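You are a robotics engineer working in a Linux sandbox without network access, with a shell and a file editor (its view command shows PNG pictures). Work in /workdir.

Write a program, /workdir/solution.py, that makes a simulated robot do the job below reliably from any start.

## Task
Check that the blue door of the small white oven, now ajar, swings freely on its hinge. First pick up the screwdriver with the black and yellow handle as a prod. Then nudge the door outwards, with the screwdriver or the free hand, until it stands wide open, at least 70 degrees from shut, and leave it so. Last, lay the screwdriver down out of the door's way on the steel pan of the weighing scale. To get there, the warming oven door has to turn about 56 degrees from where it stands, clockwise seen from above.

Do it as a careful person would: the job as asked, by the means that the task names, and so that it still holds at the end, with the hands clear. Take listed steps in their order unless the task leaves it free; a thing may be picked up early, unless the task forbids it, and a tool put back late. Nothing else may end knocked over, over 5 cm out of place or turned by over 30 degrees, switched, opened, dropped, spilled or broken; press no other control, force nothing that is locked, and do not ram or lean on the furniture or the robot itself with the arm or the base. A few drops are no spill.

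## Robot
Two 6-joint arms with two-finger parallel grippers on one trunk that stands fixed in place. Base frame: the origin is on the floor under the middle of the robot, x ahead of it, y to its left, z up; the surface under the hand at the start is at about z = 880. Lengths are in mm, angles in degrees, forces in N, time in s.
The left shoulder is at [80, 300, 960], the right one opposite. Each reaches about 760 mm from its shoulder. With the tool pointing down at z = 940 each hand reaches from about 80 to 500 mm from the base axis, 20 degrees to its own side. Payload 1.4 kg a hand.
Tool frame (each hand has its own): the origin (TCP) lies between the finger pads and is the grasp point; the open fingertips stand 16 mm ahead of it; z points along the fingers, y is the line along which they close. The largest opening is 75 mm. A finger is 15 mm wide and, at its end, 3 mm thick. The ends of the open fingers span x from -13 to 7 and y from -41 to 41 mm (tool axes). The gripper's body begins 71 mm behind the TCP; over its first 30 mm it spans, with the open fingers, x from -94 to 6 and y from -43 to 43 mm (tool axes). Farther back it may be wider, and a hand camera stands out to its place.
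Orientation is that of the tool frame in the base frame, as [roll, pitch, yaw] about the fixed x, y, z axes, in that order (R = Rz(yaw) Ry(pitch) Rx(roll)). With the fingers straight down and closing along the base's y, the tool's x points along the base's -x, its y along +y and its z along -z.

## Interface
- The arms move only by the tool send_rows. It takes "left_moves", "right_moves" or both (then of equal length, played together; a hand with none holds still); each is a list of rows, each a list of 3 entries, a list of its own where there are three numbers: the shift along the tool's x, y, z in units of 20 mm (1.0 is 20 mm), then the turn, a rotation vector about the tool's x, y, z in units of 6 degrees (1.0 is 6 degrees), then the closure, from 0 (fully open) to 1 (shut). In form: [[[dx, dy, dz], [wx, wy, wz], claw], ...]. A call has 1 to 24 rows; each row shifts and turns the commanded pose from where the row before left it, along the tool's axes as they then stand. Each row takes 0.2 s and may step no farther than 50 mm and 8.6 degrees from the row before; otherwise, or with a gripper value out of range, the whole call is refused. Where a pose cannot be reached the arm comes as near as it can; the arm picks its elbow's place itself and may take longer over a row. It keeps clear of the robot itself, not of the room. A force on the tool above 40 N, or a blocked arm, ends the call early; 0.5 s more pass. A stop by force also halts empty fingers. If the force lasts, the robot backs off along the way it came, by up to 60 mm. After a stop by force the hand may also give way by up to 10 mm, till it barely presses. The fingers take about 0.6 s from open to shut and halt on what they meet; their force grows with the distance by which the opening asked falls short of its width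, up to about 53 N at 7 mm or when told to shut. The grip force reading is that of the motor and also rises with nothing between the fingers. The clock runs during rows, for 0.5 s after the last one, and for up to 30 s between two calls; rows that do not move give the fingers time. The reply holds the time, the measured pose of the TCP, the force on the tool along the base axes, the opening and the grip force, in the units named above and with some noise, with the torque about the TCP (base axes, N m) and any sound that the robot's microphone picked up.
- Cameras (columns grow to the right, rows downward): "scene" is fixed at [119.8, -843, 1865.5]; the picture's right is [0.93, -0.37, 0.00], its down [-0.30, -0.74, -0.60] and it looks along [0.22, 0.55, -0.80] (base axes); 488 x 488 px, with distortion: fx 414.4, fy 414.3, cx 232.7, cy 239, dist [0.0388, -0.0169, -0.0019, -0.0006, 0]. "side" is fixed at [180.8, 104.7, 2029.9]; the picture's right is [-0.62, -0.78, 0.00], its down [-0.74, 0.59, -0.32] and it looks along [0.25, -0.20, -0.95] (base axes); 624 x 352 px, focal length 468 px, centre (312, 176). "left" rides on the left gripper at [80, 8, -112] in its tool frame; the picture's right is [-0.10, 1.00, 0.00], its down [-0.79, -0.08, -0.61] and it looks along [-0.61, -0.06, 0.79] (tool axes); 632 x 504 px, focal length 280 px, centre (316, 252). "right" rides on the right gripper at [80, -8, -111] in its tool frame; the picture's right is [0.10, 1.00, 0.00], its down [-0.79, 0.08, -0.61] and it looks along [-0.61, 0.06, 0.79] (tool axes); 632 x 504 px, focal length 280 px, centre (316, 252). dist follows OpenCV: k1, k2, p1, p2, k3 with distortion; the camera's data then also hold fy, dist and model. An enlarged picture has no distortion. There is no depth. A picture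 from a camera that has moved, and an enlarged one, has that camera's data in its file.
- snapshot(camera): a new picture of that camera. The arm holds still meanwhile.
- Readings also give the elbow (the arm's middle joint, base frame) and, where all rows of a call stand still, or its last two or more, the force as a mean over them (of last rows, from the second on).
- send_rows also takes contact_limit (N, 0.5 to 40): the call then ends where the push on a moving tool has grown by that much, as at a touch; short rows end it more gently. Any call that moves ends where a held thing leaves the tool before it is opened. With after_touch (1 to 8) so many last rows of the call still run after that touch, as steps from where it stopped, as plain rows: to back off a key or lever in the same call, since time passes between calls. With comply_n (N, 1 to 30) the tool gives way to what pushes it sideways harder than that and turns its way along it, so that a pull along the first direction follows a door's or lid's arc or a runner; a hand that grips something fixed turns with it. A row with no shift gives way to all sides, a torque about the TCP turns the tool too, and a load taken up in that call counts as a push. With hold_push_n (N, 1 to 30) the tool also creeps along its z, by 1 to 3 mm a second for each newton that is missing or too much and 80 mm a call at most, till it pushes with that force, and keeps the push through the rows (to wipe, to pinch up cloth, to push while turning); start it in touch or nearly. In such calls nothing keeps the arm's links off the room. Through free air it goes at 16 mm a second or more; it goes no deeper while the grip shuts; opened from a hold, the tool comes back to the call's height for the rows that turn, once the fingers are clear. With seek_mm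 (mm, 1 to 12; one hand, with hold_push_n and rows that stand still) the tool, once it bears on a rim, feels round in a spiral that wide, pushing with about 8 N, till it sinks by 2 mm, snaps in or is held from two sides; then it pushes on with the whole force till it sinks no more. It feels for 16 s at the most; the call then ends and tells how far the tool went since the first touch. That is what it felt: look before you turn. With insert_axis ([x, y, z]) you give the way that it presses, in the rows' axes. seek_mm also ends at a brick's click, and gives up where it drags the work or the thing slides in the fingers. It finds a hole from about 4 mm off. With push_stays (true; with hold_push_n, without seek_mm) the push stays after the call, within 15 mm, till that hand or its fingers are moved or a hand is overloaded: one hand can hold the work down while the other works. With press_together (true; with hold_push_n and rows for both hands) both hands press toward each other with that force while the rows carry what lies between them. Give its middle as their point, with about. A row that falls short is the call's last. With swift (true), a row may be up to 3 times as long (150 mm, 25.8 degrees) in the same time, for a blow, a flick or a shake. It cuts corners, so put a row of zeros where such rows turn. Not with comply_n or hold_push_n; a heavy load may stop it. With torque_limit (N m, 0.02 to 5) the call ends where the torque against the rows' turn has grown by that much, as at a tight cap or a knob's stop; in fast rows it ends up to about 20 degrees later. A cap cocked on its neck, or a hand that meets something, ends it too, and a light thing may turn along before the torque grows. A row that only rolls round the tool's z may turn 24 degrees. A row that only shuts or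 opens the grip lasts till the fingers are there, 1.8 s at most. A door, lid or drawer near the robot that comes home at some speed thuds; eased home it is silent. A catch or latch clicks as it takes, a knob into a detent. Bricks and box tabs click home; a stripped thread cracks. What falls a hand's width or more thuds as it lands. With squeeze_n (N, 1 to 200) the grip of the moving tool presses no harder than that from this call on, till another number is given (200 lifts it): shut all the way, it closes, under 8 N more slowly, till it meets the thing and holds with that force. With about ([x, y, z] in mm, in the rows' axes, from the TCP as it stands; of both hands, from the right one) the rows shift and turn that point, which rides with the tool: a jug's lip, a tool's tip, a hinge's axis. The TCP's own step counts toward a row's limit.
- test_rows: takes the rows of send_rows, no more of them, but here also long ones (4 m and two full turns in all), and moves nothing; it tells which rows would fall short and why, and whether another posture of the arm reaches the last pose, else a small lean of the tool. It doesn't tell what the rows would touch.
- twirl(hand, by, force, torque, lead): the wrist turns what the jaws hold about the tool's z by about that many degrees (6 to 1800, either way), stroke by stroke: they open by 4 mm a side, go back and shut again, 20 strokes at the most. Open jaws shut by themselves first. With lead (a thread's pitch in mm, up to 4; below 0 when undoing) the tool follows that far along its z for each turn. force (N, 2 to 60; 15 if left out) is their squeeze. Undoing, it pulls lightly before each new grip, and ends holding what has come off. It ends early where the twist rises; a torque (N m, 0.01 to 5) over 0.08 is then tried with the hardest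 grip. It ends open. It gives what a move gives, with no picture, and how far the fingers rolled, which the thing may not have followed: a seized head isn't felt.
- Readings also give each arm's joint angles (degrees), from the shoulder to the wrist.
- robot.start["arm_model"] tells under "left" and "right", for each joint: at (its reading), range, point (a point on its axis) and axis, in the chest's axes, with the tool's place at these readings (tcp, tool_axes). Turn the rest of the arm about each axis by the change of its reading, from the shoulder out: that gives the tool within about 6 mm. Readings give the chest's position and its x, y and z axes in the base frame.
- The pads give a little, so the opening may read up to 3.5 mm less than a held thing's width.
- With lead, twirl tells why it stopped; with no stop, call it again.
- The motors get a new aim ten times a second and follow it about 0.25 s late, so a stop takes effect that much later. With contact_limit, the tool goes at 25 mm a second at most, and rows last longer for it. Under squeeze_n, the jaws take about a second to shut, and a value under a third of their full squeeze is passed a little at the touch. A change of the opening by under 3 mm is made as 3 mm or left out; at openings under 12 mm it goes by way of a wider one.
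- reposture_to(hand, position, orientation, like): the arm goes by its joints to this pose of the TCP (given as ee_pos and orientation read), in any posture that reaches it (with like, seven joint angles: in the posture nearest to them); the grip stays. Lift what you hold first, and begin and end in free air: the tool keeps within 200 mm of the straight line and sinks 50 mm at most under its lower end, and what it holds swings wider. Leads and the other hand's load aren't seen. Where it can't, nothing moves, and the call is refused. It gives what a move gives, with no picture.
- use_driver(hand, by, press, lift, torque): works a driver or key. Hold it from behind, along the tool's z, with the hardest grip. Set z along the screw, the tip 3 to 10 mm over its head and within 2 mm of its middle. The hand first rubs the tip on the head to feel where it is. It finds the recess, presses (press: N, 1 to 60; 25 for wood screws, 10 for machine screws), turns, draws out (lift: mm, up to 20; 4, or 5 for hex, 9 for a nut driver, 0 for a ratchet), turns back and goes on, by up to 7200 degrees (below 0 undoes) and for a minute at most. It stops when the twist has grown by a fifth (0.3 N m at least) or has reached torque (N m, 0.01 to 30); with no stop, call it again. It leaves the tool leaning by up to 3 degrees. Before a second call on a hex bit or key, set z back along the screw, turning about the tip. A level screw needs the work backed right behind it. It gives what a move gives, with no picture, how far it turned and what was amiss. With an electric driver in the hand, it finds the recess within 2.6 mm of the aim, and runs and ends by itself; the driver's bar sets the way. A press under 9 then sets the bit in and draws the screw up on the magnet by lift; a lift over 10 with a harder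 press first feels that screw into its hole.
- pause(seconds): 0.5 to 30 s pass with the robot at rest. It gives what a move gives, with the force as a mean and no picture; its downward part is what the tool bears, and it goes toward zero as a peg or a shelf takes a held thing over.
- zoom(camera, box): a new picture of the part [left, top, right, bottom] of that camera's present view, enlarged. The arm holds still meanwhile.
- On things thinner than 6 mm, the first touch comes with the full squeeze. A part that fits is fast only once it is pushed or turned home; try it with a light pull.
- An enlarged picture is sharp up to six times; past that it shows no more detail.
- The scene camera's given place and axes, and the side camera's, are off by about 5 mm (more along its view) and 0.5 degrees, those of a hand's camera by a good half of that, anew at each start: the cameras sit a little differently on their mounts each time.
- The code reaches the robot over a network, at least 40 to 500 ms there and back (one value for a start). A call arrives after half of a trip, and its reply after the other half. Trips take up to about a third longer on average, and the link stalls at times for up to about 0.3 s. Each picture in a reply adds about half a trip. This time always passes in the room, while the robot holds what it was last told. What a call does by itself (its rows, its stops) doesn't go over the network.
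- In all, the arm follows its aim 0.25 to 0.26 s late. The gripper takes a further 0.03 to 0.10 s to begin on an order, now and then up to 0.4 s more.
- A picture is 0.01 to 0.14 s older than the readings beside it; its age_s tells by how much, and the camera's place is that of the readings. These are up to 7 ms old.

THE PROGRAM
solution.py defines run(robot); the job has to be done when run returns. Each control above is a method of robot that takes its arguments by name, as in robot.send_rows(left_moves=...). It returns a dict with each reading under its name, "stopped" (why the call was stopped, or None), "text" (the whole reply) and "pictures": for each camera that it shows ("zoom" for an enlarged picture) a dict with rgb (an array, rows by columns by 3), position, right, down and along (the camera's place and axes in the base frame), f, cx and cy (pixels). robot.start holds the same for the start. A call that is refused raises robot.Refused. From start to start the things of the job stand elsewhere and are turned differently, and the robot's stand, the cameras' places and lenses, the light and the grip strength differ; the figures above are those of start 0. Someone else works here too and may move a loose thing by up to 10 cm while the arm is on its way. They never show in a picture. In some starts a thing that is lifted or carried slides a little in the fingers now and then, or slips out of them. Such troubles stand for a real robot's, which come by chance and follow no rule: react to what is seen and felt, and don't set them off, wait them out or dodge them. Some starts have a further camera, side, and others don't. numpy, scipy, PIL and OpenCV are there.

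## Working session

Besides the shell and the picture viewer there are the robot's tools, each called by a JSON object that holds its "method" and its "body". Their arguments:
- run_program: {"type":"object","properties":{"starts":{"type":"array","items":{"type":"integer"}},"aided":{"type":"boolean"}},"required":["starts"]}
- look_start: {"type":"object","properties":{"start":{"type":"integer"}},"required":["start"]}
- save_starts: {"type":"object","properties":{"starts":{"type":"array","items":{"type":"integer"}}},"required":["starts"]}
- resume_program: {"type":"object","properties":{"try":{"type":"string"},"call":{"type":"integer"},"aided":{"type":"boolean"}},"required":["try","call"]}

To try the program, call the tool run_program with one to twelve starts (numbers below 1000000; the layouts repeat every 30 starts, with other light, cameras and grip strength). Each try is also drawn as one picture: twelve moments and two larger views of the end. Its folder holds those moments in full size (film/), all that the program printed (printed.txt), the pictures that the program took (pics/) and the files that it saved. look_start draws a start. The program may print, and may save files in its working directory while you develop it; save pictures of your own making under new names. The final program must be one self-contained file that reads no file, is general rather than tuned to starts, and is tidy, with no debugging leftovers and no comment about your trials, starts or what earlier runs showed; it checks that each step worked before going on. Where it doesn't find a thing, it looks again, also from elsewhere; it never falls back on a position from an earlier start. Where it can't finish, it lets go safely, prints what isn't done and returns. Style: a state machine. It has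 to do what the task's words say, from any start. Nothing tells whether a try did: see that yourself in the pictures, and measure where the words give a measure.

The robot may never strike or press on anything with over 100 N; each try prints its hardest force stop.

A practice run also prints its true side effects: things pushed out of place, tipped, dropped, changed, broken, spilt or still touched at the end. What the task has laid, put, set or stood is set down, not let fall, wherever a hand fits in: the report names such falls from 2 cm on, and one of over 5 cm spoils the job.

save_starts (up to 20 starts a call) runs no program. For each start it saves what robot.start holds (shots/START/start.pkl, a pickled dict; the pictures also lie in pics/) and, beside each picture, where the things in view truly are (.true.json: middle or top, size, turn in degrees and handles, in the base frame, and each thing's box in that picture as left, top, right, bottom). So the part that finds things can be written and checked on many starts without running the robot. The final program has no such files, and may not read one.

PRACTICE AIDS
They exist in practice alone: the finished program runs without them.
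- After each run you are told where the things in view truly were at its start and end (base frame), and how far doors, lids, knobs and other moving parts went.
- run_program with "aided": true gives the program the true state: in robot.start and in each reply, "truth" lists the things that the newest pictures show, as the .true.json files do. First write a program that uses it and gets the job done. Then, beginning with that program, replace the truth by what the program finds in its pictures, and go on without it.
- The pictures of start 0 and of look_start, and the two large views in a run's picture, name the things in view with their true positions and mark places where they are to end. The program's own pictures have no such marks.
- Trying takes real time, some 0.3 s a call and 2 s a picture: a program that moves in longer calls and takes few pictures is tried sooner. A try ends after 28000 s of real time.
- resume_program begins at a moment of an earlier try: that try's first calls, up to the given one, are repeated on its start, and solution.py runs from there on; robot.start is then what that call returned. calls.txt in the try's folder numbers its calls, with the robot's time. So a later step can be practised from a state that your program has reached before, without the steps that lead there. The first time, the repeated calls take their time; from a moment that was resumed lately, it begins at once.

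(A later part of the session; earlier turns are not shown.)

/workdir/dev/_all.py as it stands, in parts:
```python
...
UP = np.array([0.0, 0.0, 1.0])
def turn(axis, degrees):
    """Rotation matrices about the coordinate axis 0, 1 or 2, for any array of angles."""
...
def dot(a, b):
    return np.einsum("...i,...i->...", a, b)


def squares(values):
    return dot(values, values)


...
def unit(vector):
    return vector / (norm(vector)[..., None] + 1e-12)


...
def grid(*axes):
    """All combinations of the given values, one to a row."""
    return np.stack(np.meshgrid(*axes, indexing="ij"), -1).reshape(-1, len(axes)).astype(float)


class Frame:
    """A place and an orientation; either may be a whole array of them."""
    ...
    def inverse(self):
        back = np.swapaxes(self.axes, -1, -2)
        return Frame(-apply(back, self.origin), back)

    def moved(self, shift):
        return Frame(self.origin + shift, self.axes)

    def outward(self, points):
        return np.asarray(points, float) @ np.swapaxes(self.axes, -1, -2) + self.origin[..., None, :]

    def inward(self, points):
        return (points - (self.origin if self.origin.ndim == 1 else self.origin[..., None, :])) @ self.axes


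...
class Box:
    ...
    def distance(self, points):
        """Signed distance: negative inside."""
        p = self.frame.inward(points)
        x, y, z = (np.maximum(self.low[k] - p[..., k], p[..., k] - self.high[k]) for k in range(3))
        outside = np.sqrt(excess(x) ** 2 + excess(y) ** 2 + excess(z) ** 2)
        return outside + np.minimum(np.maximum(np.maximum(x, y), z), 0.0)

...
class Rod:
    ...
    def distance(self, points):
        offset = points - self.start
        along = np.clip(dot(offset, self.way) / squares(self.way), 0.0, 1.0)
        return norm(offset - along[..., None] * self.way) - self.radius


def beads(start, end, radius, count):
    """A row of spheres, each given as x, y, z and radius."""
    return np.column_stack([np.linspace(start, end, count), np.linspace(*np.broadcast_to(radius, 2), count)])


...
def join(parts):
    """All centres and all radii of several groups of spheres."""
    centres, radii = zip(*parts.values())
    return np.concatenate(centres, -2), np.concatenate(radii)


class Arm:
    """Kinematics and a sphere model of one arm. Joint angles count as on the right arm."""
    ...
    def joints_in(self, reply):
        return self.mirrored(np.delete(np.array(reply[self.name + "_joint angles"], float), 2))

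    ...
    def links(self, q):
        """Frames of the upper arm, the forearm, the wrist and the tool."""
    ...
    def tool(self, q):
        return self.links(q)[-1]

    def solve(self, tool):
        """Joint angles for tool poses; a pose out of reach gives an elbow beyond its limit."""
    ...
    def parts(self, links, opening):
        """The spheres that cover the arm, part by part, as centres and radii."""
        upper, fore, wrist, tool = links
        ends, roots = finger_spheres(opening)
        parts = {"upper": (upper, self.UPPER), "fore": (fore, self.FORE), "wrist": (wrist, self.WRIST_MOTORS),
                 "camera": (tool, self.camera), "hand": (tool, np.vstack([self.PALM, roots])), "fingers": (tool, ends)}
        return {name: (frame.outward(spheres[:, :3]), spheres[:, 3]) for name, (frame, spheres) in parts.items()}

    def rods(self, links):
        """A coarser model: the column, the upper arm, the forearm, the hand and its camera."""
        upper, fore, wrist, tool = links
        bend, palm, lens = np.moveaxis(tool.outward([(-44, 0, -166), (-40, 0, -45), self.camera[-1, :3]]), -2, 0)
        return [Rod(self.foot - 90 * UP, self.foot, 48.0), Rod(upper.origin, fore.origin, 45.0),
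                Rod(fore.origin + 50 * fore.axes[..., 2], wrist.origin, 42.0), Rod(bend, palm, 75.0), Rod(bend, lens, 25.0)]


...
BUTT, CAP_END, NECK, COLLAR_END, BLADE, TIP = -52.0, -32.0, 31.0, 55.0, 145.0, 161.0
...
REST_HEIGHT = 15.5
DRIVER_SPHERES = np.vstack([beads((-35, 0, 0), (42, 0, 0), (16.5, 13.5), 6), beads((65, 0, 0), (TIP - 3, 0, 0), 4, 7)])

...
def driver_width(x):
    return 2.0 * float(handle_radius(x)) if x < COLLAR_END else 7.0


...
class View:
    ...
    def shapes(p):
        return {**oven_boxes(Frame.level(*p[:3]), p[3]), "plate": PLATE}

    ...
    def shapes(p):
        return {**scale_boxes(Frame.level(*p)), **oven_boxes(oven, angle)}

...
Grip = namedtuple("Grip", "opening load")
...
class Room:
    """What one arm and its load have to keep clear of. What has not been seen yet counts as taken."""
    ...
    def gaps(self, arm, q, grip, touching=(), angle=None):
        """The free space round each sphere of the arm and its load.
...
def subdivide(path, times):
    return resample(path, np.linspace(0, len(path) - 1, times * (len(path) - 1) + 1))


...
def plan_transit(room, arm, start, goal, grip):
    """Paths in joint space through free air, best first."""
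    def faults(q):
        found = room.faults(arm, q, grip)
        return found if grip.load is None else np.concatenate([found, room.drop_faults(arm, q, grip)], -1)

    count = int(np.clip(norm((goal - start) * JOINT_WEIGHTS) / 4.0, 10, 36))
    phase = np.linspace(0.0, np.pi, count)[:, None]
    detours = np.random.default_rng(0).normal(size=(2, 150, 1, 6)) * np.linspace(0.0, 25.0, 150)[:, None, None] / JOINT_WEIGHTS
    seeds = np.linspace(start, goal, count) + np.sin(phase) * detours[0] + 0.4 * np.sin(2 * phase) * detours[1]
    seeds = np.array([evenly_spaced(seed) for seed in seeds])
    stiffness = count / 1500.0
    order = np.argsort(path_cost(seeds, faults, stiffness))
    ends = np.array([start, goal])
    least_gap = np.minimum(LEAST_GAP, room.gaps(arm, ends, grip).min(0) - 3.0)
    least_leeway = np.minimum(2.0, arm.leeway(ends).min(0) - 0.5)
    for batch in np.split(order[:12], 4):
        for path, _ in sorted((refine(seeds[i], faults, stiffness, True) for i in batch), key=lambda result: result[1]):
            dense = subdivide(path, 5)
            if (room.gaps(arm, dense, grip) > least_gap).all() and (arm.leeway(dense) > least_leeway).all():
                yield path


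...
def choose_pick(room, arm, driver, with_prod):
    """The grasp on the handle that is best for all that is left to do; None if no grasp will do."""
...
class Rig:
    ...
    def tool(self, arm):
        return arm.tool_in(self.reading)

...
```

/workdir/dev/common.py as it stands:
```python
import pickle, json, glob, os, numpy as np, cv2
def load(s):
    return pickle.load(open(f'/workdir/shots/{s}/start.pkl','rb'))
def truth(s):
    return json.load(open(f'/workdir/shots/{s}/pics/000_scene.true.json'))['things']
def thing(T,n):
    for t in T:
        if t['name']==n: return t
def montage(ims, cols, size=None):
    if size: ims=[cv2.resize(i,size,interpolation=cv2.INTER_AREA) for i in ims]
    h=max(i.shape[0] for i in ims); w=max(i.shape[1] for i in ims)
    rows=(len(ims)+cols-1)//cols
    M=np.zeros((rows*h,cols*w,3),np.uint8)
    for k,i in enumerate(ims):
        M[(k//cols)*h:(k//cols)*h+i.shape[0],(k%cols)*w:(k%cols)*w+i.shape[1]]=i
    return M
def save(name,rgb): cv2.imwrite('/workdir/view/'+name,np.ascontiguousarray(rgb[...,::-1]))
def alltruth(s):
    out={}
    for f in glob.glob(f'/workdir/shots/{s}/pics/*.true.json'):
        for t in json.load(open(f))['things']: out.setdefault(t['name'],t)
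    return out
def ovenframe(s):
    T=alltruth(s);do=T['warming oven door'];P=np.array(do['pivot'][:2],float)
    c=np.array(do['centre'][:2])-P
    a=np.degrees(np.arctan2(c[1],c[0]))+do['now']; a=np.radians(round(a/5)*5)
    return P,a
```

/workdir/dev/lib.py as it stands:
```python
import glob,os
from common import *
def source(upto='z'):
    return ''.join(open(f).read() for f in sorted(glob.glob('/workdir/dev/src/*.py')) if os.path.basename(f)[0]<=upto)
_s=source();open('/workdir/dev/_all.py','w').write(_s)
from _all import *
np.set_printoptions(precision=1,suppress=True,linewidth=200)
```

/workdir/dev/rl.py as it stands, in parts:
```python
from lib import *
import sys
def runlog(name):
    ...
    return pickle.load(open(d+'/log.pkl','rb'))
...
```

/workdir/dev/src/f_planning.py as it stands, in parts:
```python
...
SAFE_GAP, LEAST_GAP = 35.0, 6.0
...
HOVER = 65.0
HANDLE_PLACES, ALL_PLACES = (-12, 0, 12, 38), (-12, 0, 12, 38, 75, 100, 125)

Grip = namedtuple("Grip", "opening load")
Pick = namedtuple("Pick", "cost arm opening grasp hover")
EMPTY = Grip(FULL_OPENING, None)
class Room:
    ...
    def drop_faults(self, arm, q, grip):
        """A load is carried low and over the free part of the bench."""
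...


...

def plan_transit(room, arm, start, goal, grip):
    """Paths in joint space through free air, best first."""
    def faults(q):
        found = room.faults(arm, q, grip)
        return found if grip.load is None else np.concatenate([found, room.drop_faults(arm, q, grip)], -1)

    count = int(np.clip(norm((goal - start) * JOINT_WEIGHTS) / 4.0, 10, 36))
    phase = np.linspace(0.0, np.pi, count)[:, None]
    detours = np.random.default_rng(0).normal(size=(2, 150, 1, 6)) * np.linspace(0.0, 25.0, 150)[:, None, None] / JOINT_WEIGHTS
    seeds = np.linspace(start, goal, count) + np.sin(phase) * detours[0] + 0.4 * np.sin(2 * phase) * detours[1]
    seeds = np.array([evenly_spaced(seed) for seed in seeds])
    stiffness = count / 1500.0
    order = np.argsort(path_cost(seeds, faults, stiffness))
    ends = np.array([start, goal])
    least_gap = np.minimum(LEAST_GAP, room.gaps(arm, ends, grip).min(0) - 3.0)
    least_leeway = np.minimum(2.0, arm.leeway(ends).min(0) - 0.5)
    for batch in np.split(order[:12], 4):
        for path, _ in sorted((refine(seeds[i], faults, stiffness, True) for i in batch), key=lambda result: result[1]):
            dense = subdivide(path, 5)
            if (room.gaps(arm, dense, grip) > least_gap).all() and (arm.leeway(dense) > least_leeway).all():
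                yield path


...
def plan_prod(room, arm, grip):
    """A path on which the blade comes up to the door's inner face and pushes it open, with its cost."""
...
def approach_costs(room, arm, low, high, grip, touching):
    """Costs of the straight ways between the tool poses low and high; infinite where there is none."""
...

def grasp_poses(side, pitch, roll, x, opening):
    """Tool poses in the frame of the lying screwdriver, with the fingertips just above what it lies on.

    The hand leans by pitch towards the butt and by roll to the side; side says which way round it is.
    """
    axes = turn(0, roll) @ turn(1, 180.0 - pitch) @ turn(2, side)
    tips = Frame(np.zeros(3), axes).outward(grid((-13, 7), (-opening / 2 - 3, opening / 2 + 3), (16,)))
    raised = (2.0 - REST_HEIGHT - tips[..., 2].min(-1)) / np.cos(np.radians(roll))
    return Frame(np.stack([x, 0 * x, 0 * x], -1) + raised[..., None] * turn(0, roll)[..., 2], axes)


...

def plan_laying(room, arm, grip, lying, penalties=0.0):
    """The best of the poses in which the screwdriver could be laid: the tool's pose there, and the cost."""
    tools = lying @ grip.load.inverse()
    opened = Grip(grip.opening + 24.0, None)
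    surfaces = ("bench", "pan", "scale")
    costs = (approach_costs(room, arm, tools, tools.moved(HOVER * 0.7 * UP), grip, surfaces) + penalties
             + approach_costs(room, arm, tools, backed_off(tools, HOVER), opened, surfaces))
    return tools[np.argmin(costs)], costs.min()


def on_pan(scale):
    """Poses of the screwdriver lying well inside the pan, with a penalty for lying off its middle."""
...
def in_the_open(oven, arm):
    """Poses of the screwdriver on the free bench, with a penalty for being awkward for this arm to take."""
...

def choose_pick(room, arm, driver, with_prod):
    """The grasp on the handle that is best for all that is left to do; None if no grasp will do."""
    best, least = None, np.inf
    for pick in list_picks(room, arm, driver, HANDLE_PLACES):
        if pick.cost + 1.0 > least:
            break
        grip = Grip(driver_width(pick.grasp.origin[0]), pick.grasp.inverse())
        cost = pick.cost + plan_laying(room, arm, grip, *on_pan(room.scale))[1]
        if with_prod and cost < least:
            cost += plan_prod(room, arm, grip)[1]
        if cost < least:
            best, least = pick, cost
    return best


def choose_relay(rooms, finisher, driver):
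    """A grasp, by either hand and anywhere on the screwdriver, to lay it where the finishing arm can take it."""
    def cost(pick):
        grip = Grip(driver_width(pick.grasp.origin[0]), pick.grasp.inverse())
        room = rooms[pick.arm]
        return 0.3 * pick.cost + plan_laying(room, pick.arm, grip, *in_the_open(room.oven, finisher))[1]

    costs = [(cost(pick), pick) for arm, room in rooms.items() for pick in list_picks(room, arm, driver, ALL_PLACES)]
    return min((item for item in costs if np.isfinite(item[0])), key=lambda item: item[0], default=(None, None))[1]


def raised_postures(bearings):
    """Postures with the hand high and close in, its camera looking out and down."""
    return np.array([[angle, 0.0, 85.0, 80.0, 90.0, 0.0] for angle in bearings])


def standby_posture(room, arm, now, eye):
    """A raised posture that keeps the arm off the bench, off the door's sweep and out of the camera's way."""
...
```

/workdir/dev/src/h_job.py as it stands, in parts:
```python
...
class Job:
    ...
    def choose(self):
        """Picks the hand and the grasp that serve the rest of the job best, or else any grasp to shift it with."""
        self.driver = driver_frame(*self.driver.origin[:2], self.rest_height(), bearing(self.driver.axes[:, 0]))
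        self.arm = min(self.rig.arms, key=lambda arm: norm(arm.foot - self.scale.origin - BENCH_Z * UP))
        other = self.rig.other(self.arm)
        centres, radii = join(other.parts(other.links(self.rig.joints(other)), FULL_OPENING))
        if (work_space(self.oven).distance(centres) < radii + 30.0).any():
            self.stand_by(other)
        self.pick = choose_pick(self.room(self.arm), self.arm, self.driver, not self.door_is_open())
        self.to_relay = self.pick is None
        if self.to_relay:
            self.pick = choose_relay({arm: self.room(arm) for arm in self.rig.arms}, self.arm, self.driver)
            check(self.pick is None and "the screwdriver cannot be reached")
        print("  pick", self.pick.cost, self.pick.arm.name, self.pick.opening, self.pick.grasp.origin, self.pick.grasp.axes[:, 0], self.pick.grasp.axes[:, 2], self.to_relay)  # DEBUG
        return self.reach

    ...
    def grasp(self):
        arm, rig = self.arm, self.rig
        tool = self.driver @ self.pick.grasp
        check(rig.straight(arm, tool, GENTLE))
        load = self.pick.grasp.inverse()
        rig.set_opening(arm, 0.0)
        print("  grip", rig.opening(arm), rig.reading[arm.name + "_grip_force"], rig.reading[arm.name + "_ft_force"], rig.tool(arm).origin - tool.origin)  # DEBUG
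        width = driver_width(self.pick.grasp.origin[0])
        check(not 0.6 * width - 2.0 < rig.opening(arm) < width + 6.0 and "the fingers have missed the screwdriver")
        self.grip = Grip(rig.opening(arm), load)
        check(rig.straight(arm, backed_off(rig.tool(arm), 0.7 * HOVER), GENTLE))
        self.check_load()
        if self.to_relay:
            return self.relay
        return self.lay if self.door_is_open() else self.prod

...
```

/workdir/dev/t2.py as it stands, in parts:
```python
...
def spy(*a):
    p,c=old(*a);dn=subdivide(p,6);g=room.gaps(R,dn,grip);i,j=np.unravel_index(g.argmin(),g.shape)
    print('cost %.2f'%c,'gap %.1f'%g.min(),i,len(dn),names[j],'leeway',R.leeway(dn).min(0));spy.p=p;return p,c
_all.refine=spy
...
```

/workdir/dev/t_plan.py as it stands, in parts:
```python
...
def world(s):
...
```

```bash
cd /workdir/dev; python3 - <<'EOF'
p='src/f_planning.py';s=open(p).read()
s=s.replace("for batch in np.split(order[:12], 4):","for batch in np.split(order[:18], 3):")
open(p,'w').write(s)
p='src/c_things.py';s=open(p).read()
s=s.replace("DRIVER_SPHERES = np.vstack([beads((-35, 0, 0), (42, 0, 0), (16.5, 13.5), 6), beads((65, 0, 0), (TIP - 3, 0, 0), 4, 7)])","# The spheres grow towards the blade, which strays the most when the handle shifts in the fingers.\nDRIVER_SPHERES = np.vstack([beads((-35, 0, 0), (42, 0, 0), (17, 14), 5), beads((65, 0, 0), (TIP - 6, 0, 0), (7, 15), 6)])")
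open(p,'w').write(s)
EOF
cat > t3.py <<'EOF'
from rl import *
from t_plan import world
import _all
for s in (12,20):
    d,F,S,D=world(s);R=Arm('right',d);L=Arm('left',d);q0=R.joints_in(d)
    room=Room(F,30.,S,L.rods(L.links(L.joints_in(d))));parts=R.parts(R.links(q0),75)
    names=np.repeat(list(parts),[len(p[1]) for p in parts.values()]);C,Rr=join(parts)
    for n,sh in list(room.shapes.items())+[('own%d'%i,r) for i,r in enumerate(R.rods(R.links(q0))[:2])]:
        g=sh.distance(C)-Rr
        if n.startswith('own'): g[:13 if n=='own1' else 10]=99
        if g.min()<30: print(s,n,{k:round(g[names==k].min()) for k in parts if g[names==k].min()<30})
    print(F.inward(R.tool(q0).origin),F.inward(C[names=='camera']),F.inward(R.foot))
    pk=choose_pick(room,R,D,True);grip=Grip(75,None)
    old=_all.refine
    def spy(*a):
        p,c=old(*a);dn=subdivide(p,6);g=room.gaps(R,dn,grip);g=g-np.minimum(6,g[0]-3);i,j=np.unravel_index(g.argmin(),g.shape)
        print('cost %.2f'%c,'gap %.1f'%g.min(),i,len(dn),names[j],p[1]-p[0],p[2]-p[1],p[3]-p[2]);spy.p=p;return p,c
    _all.refine=spy
    print(next(plan_transit(room,R,q0,R.solve(pk.hover),grip),None));_all.refine=old
EOF
python3 t3.py | cut -c1-180; python3 - <<'EOF'
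import sys;sys.path.insert(0,'/workdir/dev')
from common import *
ims=[]
L=pickle.load(open('/workdir/runs/003_start12/log.pkl','rb'))
d=load(12);d2=load(20)
save('m.png',montage([d['pictures']['scene']['rgb'],d['pictures']['side']['rgb'],d2['pictures']['scene']['rgb'],d2['pictures']['right']['rgb']],2))
EOF
```

```text
12 bench {'hand': 30, 'fingers': 18}
12 scale {'hand': -6, 'fingers': -3}
12 own0 {'camera': -9}
12 own1 {'camera': -1}
[ 623.4 -333.2  873.7] [[ 686.1 -378.1  972.3]
 [ 702.9 -384.8  953.9]
 [ 719.6 -391.5  935.5]
 [ 746.3 -403.7  915.5]] [ 749.5 -463.9  960. ]
cost 174.60 gap -6.0 2 151 fingers [ 1.  -1.  -4.1 -4.5 -1.3 -3.6] [ 0.1  2.2 -3.9 -1.4 -1.1 -4.1] [-0.2  3.2 -3.8 -0.4 -1.  -4. ]
cost 175.02 gap -5.9 2 151 fingers [ 1.  -1.3 -4.1 -4.4 -1.5 -3.3] [ 0.2  2.2 -4.6 -1.1 -0.3 -2. ] [-0.   3.3 -4.2  1.  -0.   0.3]
cost 174.36 gap -5.8 2 151 fingers [ 1.1 -0.6 -4.  -4.1 -1.3 -4.7] [ 0.3  2.1 -4.2 -0.8 -1.4 -3.1] [ 0.1  3.1 -4.1  0.6 -1.5 -1.9]
cost 174.64 gap -6.2 2 151 fingers [ 0.8 -0.7 -4.4 -4.3 -1.6 -4.2] [-0.   2.4 -4.  -1.1 -0.5 -4.6] [-0.2  3.2 -3.9 -0.3 -0.3 -4.6]
cost 174.85 gap -6.4 2 151 fingers [ 1.  -1.  -4.2 -4.8 -1.3 -3.5] [-0.3  1.9 -4.7 -0.5 -0.9 -4.8] [-0.6  2.5 -4.8  0.4 -0.9 -4.7]
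cost 175.13 gap -6.7 2 151 fingers [ 0.6 -1.1 -4.5 -4.7 -1.7 -3.7] [ 0.9  3.1 -1.  -2.9 -2.9 -6. ] [ 0.9  3.2 -2.1 -2.4 -3.  -5.1]
cost 174.67 gap -6.4 2 151 fingers [ 1.1 -1.2 -3.7 -4.9 -0.6 -3.2] [ 0.2  2.  -4.  -0.7 -1.1 -3.8] [-0.1  3.1 -3.9  1.4 -1.4 -2.8]
cost 174.99 gap -6.2 2 151 fingers [ 1.2 -0.9 -4.2 -4.5 -1.4 -4.4] [-0.3  2.6 -4.3 -1.8  2.4 -3.2] [-0.5  2.9 -4.2 -1.   3.  -2.5]
cost 174.88 gap -6.3 2 151 fingers [ 0.9  0.2 -4.  -5.1 -1.1 -3.4] [-0.7  3.3 -3.7 -1.1 -0.6  0.1] [-0.6  3.5 -3.8 -1.2 -0.7 -0.7]
cost 177.37 gap -7.1 2 151 fingers [ 1.5  0.7 -4.4 -4.   0.3 -7.3] [-0.9  2.1 -4.3 -0.6  4.  -4.3] [-1.1  2.3 -4.5 -0.6  4.1 -5.1]
cost 174.68 gap -5.3 3 151 fingers [ 1.1 -0.8 -3.7 -4.1 -2.5 -4.6] [-0.   3.  -2.8 -1.5 -1.2 -2.9] [-0.1  3.8 -3.1 -0.2 -1.1 -0.5]
cost 175.12 gap -7.1 2 151 fingers [ 0.3 -1.3 -4.8 -4.3 -1.1 -3.3] [ 1.4  2.7 -3.1 -1.6 -1.7 -3.7] [ 1.8  3.7 -2.4  0.1 -1.9 -1.9]
cost 174.90 gap -5.8 3 151 fingers [ 0.3 -0.2 -3.6 -5.  -2.7 -3.7] [ 0.3  2.2 -4.6 -1.1 -0.6 -1.7] [ 0.3  3.1 -4.5  1.2  0.1  0.8]
cost 174.92 gap -5.7 2 151 fingers [ 1.5 -0.8 -3.4 -5.2 -0.9 -2.9] [ 0.1  2.  -3.9 -0.6 -1.9 -3.9] [-0.3  2.9 -3.7  1.7 -2.3 -2.6]
cost 174.87 gap -6.4 2 151 fingers [ 0.7 -1.5 -4.2 -4.3 -1.5 -4.1] [-0.2  3.1 -3.  -1.5  0.  -3.2] [-0.2  3.9 -3.5 -0.5  0.  -1.2]
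cost 174.48 gap -5.8 2 151 fingers [ 1.1 -1.2 -3.6 -4.4 -1.3 -4.5] [ 0.3  1.9 -4.3 -0.8 -0.8 -2.5] [-0.   3.1 -4.2  1.1 -0.7 -0.7]
cost 174.35 gap -6.4 2 151 fingers [ 0.9 -0.8 -3.8 -4.9 -1.  -3.5] [ 0.3  2.  -3.9 -0.4 -0.9 -4.2] [ 0.1  3.1 -3.7  1.6 -0.9 -3.6]
cost 175.18 gap -6.6 2 151 fingers [ 0.9 -0.9 -4.1 -4.9 -1.5 -4.5] [-0.6  2.3 -4.2  1.6 -0.7 -3.4] [-0.5  2.4 -4.9  3.  -1.1 -1.2]
None
20 bench {'hand': 29, 'fingers': 18}
20 scale {'hand': -6, 'fingers': -2}
20 own0 {'camera': -12}
20 own1 {'camera': -3}
[ 624.9 -333.7  873. ] [[ 687.4 -378.1  972.1]
 [ 705.2 -385.9  954.3]
 [ 722.9 -393.8  936.5]
 [ 749.9 -406.8  916.2]] [ 749.5 -463.9  960. ]
cost 181.33 gap -6.6 2 151 fingers [ 0.9 -2.  -3.5 -5.2 -2.  -4.4] [-0.2  2.5 -4.4 -2.6 -0.4 -3.3] [-0.4  3.6 -4.5 -1.9 -0.2 -2.5]
cost 180.50 gap -6.3 2 151 fingers [ 0.9 -1.1 -3.6 -5.1 -2.2 -4.4] [ 0.1  2.9 -4.6 -1.4 -0.2 -2.7] [-0.2  3.4 -4.5 -0.4  0.6 -1.7]
cost 180.50 gap -7.6 2 151 fingers [ 0.9 -0.8 -3.9 -5.8 -1.1 -3.9] [-0.4  1.9 -5.4 -1.  -0.2 -2.3] [-0.7  2.7 -5.6  0.6  0.  -0.9]
cost 180.54 gap -7.2 2 151 fingers [ 0.7 -1.  -4.3 -4.9 -1.7 -4.5] [ 0.   2.5 -5.4 -1.5  0.5  0.4] [-0.1  3.1 -4.8  0.2  1.3  3.3]
cost 180.86 gap -6.9 3 151 fingers [ 1.2 -0.1 -3.3 -6.  -2.2 -4.1] [ 1.4  3.7 -2.4 -3.5 -1.8 -1.2] [ 1.2  3.5 -3.1 -3.5 -2.2 -0.7]
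cost 180.56 gap -7.0 2 151 fingers [ 0.7 -1.5 -3.7 -4.7 -1.2 -4.7] [ 0.2  2.4 -5.1 -1.1 -0.7 -1.4] [-0.   3.3 -4.5  0.4 -0.4  0.8]
cost 180.27 gap -7.4 2 151 fingers [ 0.9 -0.8 -4.3 -4.8 -1.2 -5.2] [-0.   2.7 -5.1 -0.5 -1.8 -2.3] [-0.3  3.2 -4.8  1.1 -2.  -0.4]
cost 180.59 gap -7.5 2 151 fingers [ 0.7 -1.2 -4.1 -5.3 -1.4 -4.3] [ 0.1  2.6 -4.6 -0.4 -2.7 -3.6] [-0.1  3.3 -4.1  1.1 -3.  -2.3]
cost 180.39 gap -7.2 2 151 fingers [ 0.8 -0.7 -4.5 -4.7 -1.8 -5. ] [-0.2  2.2 -4.7 -2.5  2.2 -1.4] [-0.5  2.9 -4.6 -1.5  3.2  0.3]
cost 180.59 gap -7.3 2 151 fingers [ 0.9 -0.4 -4.7 -4.6 -1.7 -5.5] [-0.2  2.4 -4.3 -1.2  3.2 -3.5] [-0.5  3.1 -4.   0.1  4.3 -2.2]
cost 180.31 gap -7.7 2 151 fingers [ 0.6 -0.4 -4.5 -5.  -1.4 -4.9] [ 0.3  2.9 -4.9  0.6 -1.3 -3.4] [ 0.4  3.2 -4.5  2.8 -1.2 -1.6]
cost 181.06 gap -7.9 2 151 fingers [ 0.  -2.  -4.1 -4.6 -1.1 -4.7] [ 1.3  2.6 -3.7 -2.2 -1.2 -2.1] [ 1.7  3.9 -3.1 -0.4 -1.2  0.5]
cost 181.48 gap -7.4 2 151 fingers [ 0.7 -0.7 -3.4 -6.3 -0.9 -2.8] [-0.6  3.3 -3.9 -1.   0.2  3. ] [-0.7  3.6 -3.9 -0.4  0.3  3.1]
cost 181.08 gap -7.2 2 151 fingers [ 1.  -0.8 -4.5 -5.2 -2.  -4.4] [-1.7  2.7 -4.1  0.8 -2.5 -1.3] [-1.4  2.5 -5.   1.9 -3.2  0.5]
cost 180.41 gap -7.8 2 151 fingers [ 0.6 -0.4 -4.7 -5.  -1.4 -4.7] [ 0.   2.8 -3.4  0.7 -0.  -6.2] [ 0.1  3.3 -3.8  1.9  0.  -5.4]
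cost 180.79 gap -7.1 2 151 fingers [ 0.9 -0.9 -4.5 -4.9 -1.9 -4.3] [ 0.1  2.9 -4.2 -3.2 -0.1  0.4] [-0.   3.9 -3.4 -1.4  0.4  3.8]
cost 180.27 gap -7.4 2 151 fingers [ 0.4 -0.8 -4.1 -5.1 -1.7 -4.6] [ 0.3  2.4 -5.5 -1.1  0.2 -0. ] [ 0.4  2.8 -5.1  0.8  1.   3. ]
cost 180.58 gap -6.2 2 151 fingers [ 1.1 -0.6 -3.8 -5.1 -2.5 -4.9] [-0.1  3.5 -2.9 -2.6  0.8 -0.6] [-0.1  4.  -3.5 -1.2  1.2  2. ]
None
```

View /workdir/view/m.png

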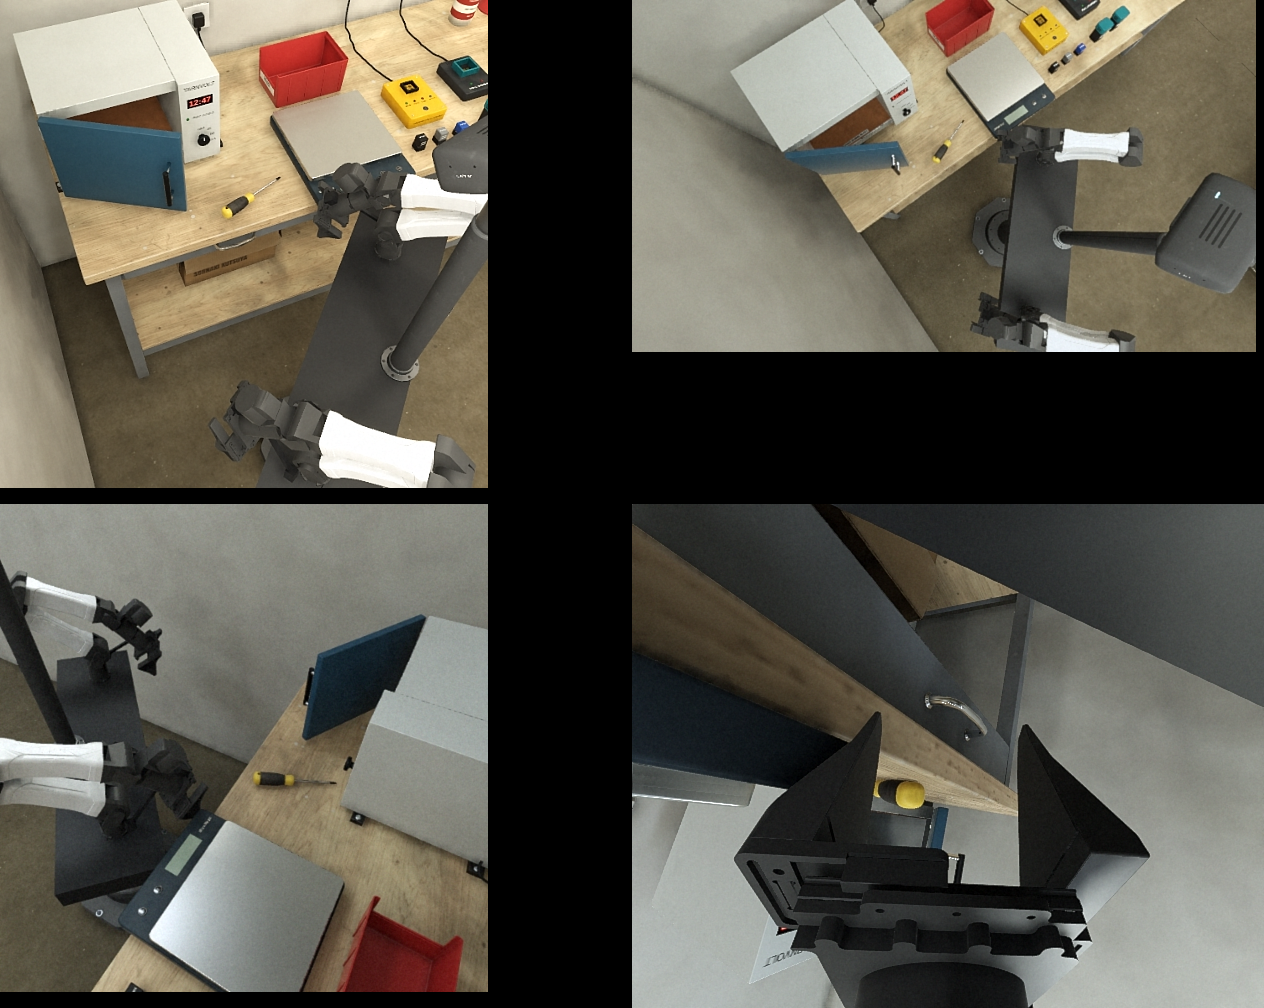

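```bash
cd /workdir/dev; python3 - <<'EOF'
p='src/f_planning.py';s=open(p).read()
s=s.replace('''def plan_transit(room, arm, start, goal, grip):
    """Paths in joint space through free air, best first."""
    def faults(q):
        found = room.faults(arm, q, grip)
        return found if grip.load is None else np.concatenate([found, room.drop_faults(arm, q, grip)], -1)

''','''def plan_escape(room, arm, start, grip):
    """Short moves that free a crowded arm without bringing any part of it closer to anything."""
    random = np.random.default_rng(0)
    moves = random.normal(size=(400, 6)) * 8.0 * (random.random((400, 6)) < 0.4)
    path = [start]
    while len(path) < 5 and room.gaps(arm, path[-1], grip).min() < LEAST_GAP:
        q = path[-1] + moves[:, None] * np.array([0.0, 0.15, 0.4, 0.7, 1.0])[:, None]
        gaps = room.gaps(arm, q, grip)
        harmless = (gaps > np.minimum(gaps[:, :1], 12.0) - 0.5).all((1, 2))
        costs = squares(room.faults(arm, q[:, -1], grip)) + squares(moves / 30.0)
        path.append(q[np.argmin(np.where(harmless, costs, np.inf)), -1])
    return np.array(path)


def plan_transit(room, arm, start, goal, grip):
    """Paths in joint space through free air, best first."""
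    def faults(q):
        found = room.faults(arm, q, grip)
        return found if grip.load is None else np.concatenate([found, room.drop_faults(arm, q, grip)], -1)

    escape = plan_escape(room, arm, start, grip)
    start = escape[-1]
''')
s=s.replace("                yield path\n","                yield np.vstack([escape, path[1:]])\n")
old=s[s.index('def grasp_poses'):s.index('def plan_laying')]
s=s.replace(old,'''def grasp_poses(side, pitch, roll, twist, place, opening):
    """Tool poses in the frame of the lying screwdriver, with the fingertips just above what it lies on.

    The hand leans by pitch towards the butt and by roll to the side; side says which way round it
    is, and twist how far it is turned from square. Also returns how far the fingers reach down
    past the screwdriver's axis.
    """
    leaning = turn(2, twist) @ turn(0, roll)
    axes = leaning @ turn(1, 180.0 - pitch) @ turn(2, side)
    tips = Frame(np.zeros(3), axes).outward(grid((-13, 7), (-opening / 2 - 3, opening / 2 + 3), (16,)))
    raised = (2.0 - REST_HEIGHT - tips[..., 2].min(-1)) / np.cos(np.radians(roll))
    bite = -dot(tips, leaning[..., None, :, 2]).min(-1) - raised
    return Frame(np.stack([place, 0 * place, 0 * place], -1) + raised[..., None] * leaning[..., 2], axes), bite


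def backed_off(tool, distance):
    """The tool drawn back from a grasp, half along its fingers and half upwards."""
    return tool.moved(distance * unit(UP - tool.axes[..., 2]))


def list_picks(room, arm, driver, places, twists):
    """Ways to take the screwdriver at one of these places along it: the best for each side and pitch."""
    picks = {}
    for place, spare in grid(places, (30.0, 16.0)):
        width = driver_width(place)
        choices = grid((0, 180), range(-50, 51, 10), (0, -7, 7, -14, 14, -21, 21, -30, 30), twists, [place])
        grasps, bite = grasp_poses(*choices.T, width + spare)
        choices, grasps, bite = (part[bite > 4.0] for part in (choices, grasps, bite))
        tools = driver @ grasps
        hovers = backed_off(tools, HOVER)
        costs = (approach_costs(room, arm, tools, hovers, Grip(width + spare, None), SURFACES) + ((13.5 - bite) / 4.5) ** 2
                 + (choices[:, 1] / 45.0) ** 2 + (choices[:, 3] / 8.0) ** 2 + min(((place + 5.0) / 18.0) ** 2, 8.0) + (30.0 - spare) / 14.0)
        for i in np.flatnonzero(np.isfinite(costs)):
            kind = tuple(choices[i, :2])
            if kind not in picks or costs[i] < picks[kind].cost:
                picks[kind] = Pick(costs[i], arm, width + spare, Grip(width, grasps[i].inverse()), hovers[i])
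    return sorted(picks.values(), key=lambda pick: pick.cost)


''')
s=s.replace('Pick = namedtuple("Pick", "cost arm opening grasp hover")','Pick = namedtuple("Pick", "cost arm opening grip hover")')
s=s.replace("HANDLE_PLACES, ALL_PLACES = (-12, 0, 12, 38), (-12, 0, 12, 38, 75, 100, 125)\n",'HANDLE_PLACES, OTHER_PLACES = (-24, -14, -5, 4, 14, 40), (-34, 70, 90, 110, 130)\nSURFACES = ("bench", "pan", "scale")\n')
s=s.replace('''    surfaces = ("bench", "pan", "scale")\n''','').replace("grip, surfaces)","grip, SURFACES)").replace("opened, surfaces)","opened, SURFACES)")
old=s[s.index('def choose_pick'):s.index('def raised_postures')]
s=s.replace(old,'''def choose_pick(room, arm, driver, with_prod):
    """The grasp on the handle that is best for all that is left to do; None if no grasp will do."""
    best, least = None, np.inf
    for pick in list_picks(room, arm, driver, HANDLE_PLACES, [0]):
        if pick.cost + 1.0 > least:
            break
        cost = pick.cost + plan_laying(room, arm, pick.grip, *on_pan(room.scale))[1]
        if with_prod and cost < least:
            cost += plan_prod(room, arm, pick.grip)[1]
        if cost < least:
            best, least = pick, cost
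    return best


def choose_relay(rooms, finisher, driver):
    """A grasp, by either hand and anywhere on the screwdriver, to lay it where the finishing arm can take it."""
    def cost(pick):
        room = rooms[pick.arm]
        return 0.5 * pick.cost + plan_laying(room, pick.arm, pick.grip, *in_the_open(room.oven, finisher))[1]

    costs = [(cost(pick), pick) for arm, room in rooms.items()
             for pick in list_picks(room, arm, driver, HANDLE_PLACES + OTHER_PLACES, (0, -12, 12, -24, 24))]
    return min((item for item in costs if np.isfinite(item[0])), key=lambda item: item[0], default=(None, None))[1]


''')
open(p,'w').write(s)
p='src/h_job.py';s=open(p).read()
s=s.replace("self.pick.grasp.origin, self.pick.grasp.axes[:, 0], self.pick.grasp.axes[:, 2]","self.pick.grip.load.inverse().origin, self.pick.grip.load.axes[0], self.pick.grip.load.axes[2]")
s=s.replace("        load = self.pick.grasp.inverse()\n","").replace("width = driver_width(self.pick.grasp.origin[0])","width, load = self.pick.grip")
s=s.replace("self.pick.grasp","self.pick.grip.load.inverse()")
open(p,'w').write(s)
EOF
cat > t_plan2.py <<'EOF'
from t_plan import *
def desc(pk):
    g=pk.grip.load.inverse();side='A' if g.axes[0,0]<0 else 'B'
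    return '%s %s pitch %3.0f roll %3.0f twist %3.0f x %3.0f op %2.0f pick %.1f'%(pk.arm.name,side,np.degrees(np.arcsin(g.axes[0,2])),np.degrees(np.arcsin(abs(g.axes[2,1]))),np.degrees(np.arcsin(abs(g.axes[0,1]))),g.origin[0],pk.opening,pk.cost)
if __name__=='__main__':
  for s in ([int(x) for x in sys.argv[1:]] or range(30)):
    d,F,S,D=world(s);R=Arm('right',d);L=Arm('left',d)
    ql=L.joints_in(d);qr=R.joints_in(d);eye=np.array(d['pictures']['scene']['position'])
    if s==5: ql=standby_posture(Room(F,30.,S,R.rods(R.links(qr))),L,ql,eye)
    room=Room(F,30.,S,L.rods(L.links(ql)));t0=time.time()
    pk=choose_pick(room,R,D,True);rel=''
    if pk is None: pk=choose_relay({R:room,L:Room(F,30.,S,R.rods(R.links(qr)))},R,D);rel='RELAY'
    if pk is None: print(s,'NONE');continue
    t1=time.time()
    p=next(plan_transit(room,R,qr,R.solve(pk.hover),Grip(pk.opening,None)),None) if pk.arm is R else 0;t2=time.time()
    if s in (12,20): print(np.diff(p[:6],axis=0))
    print(s,rel,desc(pk),'gap %.0f'%room.gaps(R,R.solve(D@pk.grip.load.inverse()),Grip(pk.opening,None),SURFACES).min(),'transit',p is not None,'%.1f %.1f'%(t1-t0,t2-t1))
EOF
python3 t_plan2.py 5 9 10 12 13 16 17 19 20 21 22 24 28
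```

```text
5 RELAY left B pitch -20 roll  30 twist   0 x  90 op 23 pick 11.2 gap 21 transit True 1.3 0.0
9  right A pitch  30 roll   0 twist   0 x -14 op 63 pick 1.6 gap 11 transit True 0.6 0.3
10  right B pitch   0 roll   7 twist   0 x  -5 op 63 pick 0.9 gap 28 transit True 1.6 0.2
[[ 17.3   0.    0.    0.    0.  -15.2]
 [ -0.5   2.8  -3.7   0.5  -0.5  -3.8]
 [ -0.6   3.1  -3.6   1.6  -0.6  -1.2]
 [ -0.6   3.1  -3.6   1.7  -0.6  -1. ]
 [ -0.6   3.1  -3.6   1.7  -0.6  -1. ]]
12  right B pitch -20 roll   0 twist   0 x  -5 op 63 pick 0.2 gap 37 transit True 1.9 0.4
13  right B pitch -10 roll  14 twist   0 x  -5 op 49 pick 3.2 gap 24 transit True 1.3 0.2
16  right A pitch -10 roll   7 twist   0 x  40 op 56 pick 7.4 gap 21 transit True 0.7 0.2
17  right B pitch -20 roll   7 twist   0 x  14 op 46 pick 3.2 gap 11 transit True 1.6 0.2
19  right B pitch -10 roll  14 twist   0 x   4 op 48 pick 3.8 gap 12 transit True 1.5 0.2
[[ 17.3   0.    0.    0.    0.  -15.2]
 [ -0.6   2.7  -4.1  -0.3   0.2  -3.3]
 [ -0.7   3.   -4.    1.    0.2   0.1]
 [ -0.7   3.1  -3.6   1.5   0.2   1.7]
 [ -0.7   3.1  -3.5   1.7   0.2   2.1]]
20  right A pitch  10 roll   0 twist   0 x  -5 op 63 pick 0.1 gap 34 transit True 1.3 0.5
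21 RELAY right B pitch -40 roll   7 twist   0 x   4 op 48 pick 3.9 gap 15 transit True 1.6 0.3
22 RELAY right B pitch  10 roll   0 twist  12 x -24 op 63 pick 4.5 gap 12 transit True 0.9 0.3
24  right B pitch -10 roll  14 twist   0 x  40 op 42 pick 9.0 gap 23 transit True 1.3 0.2
28  right B pitch -10 roll  14 twist   0 x  14 op 46 pick 4.0 gap 31 transit True 1.3 0.3
```

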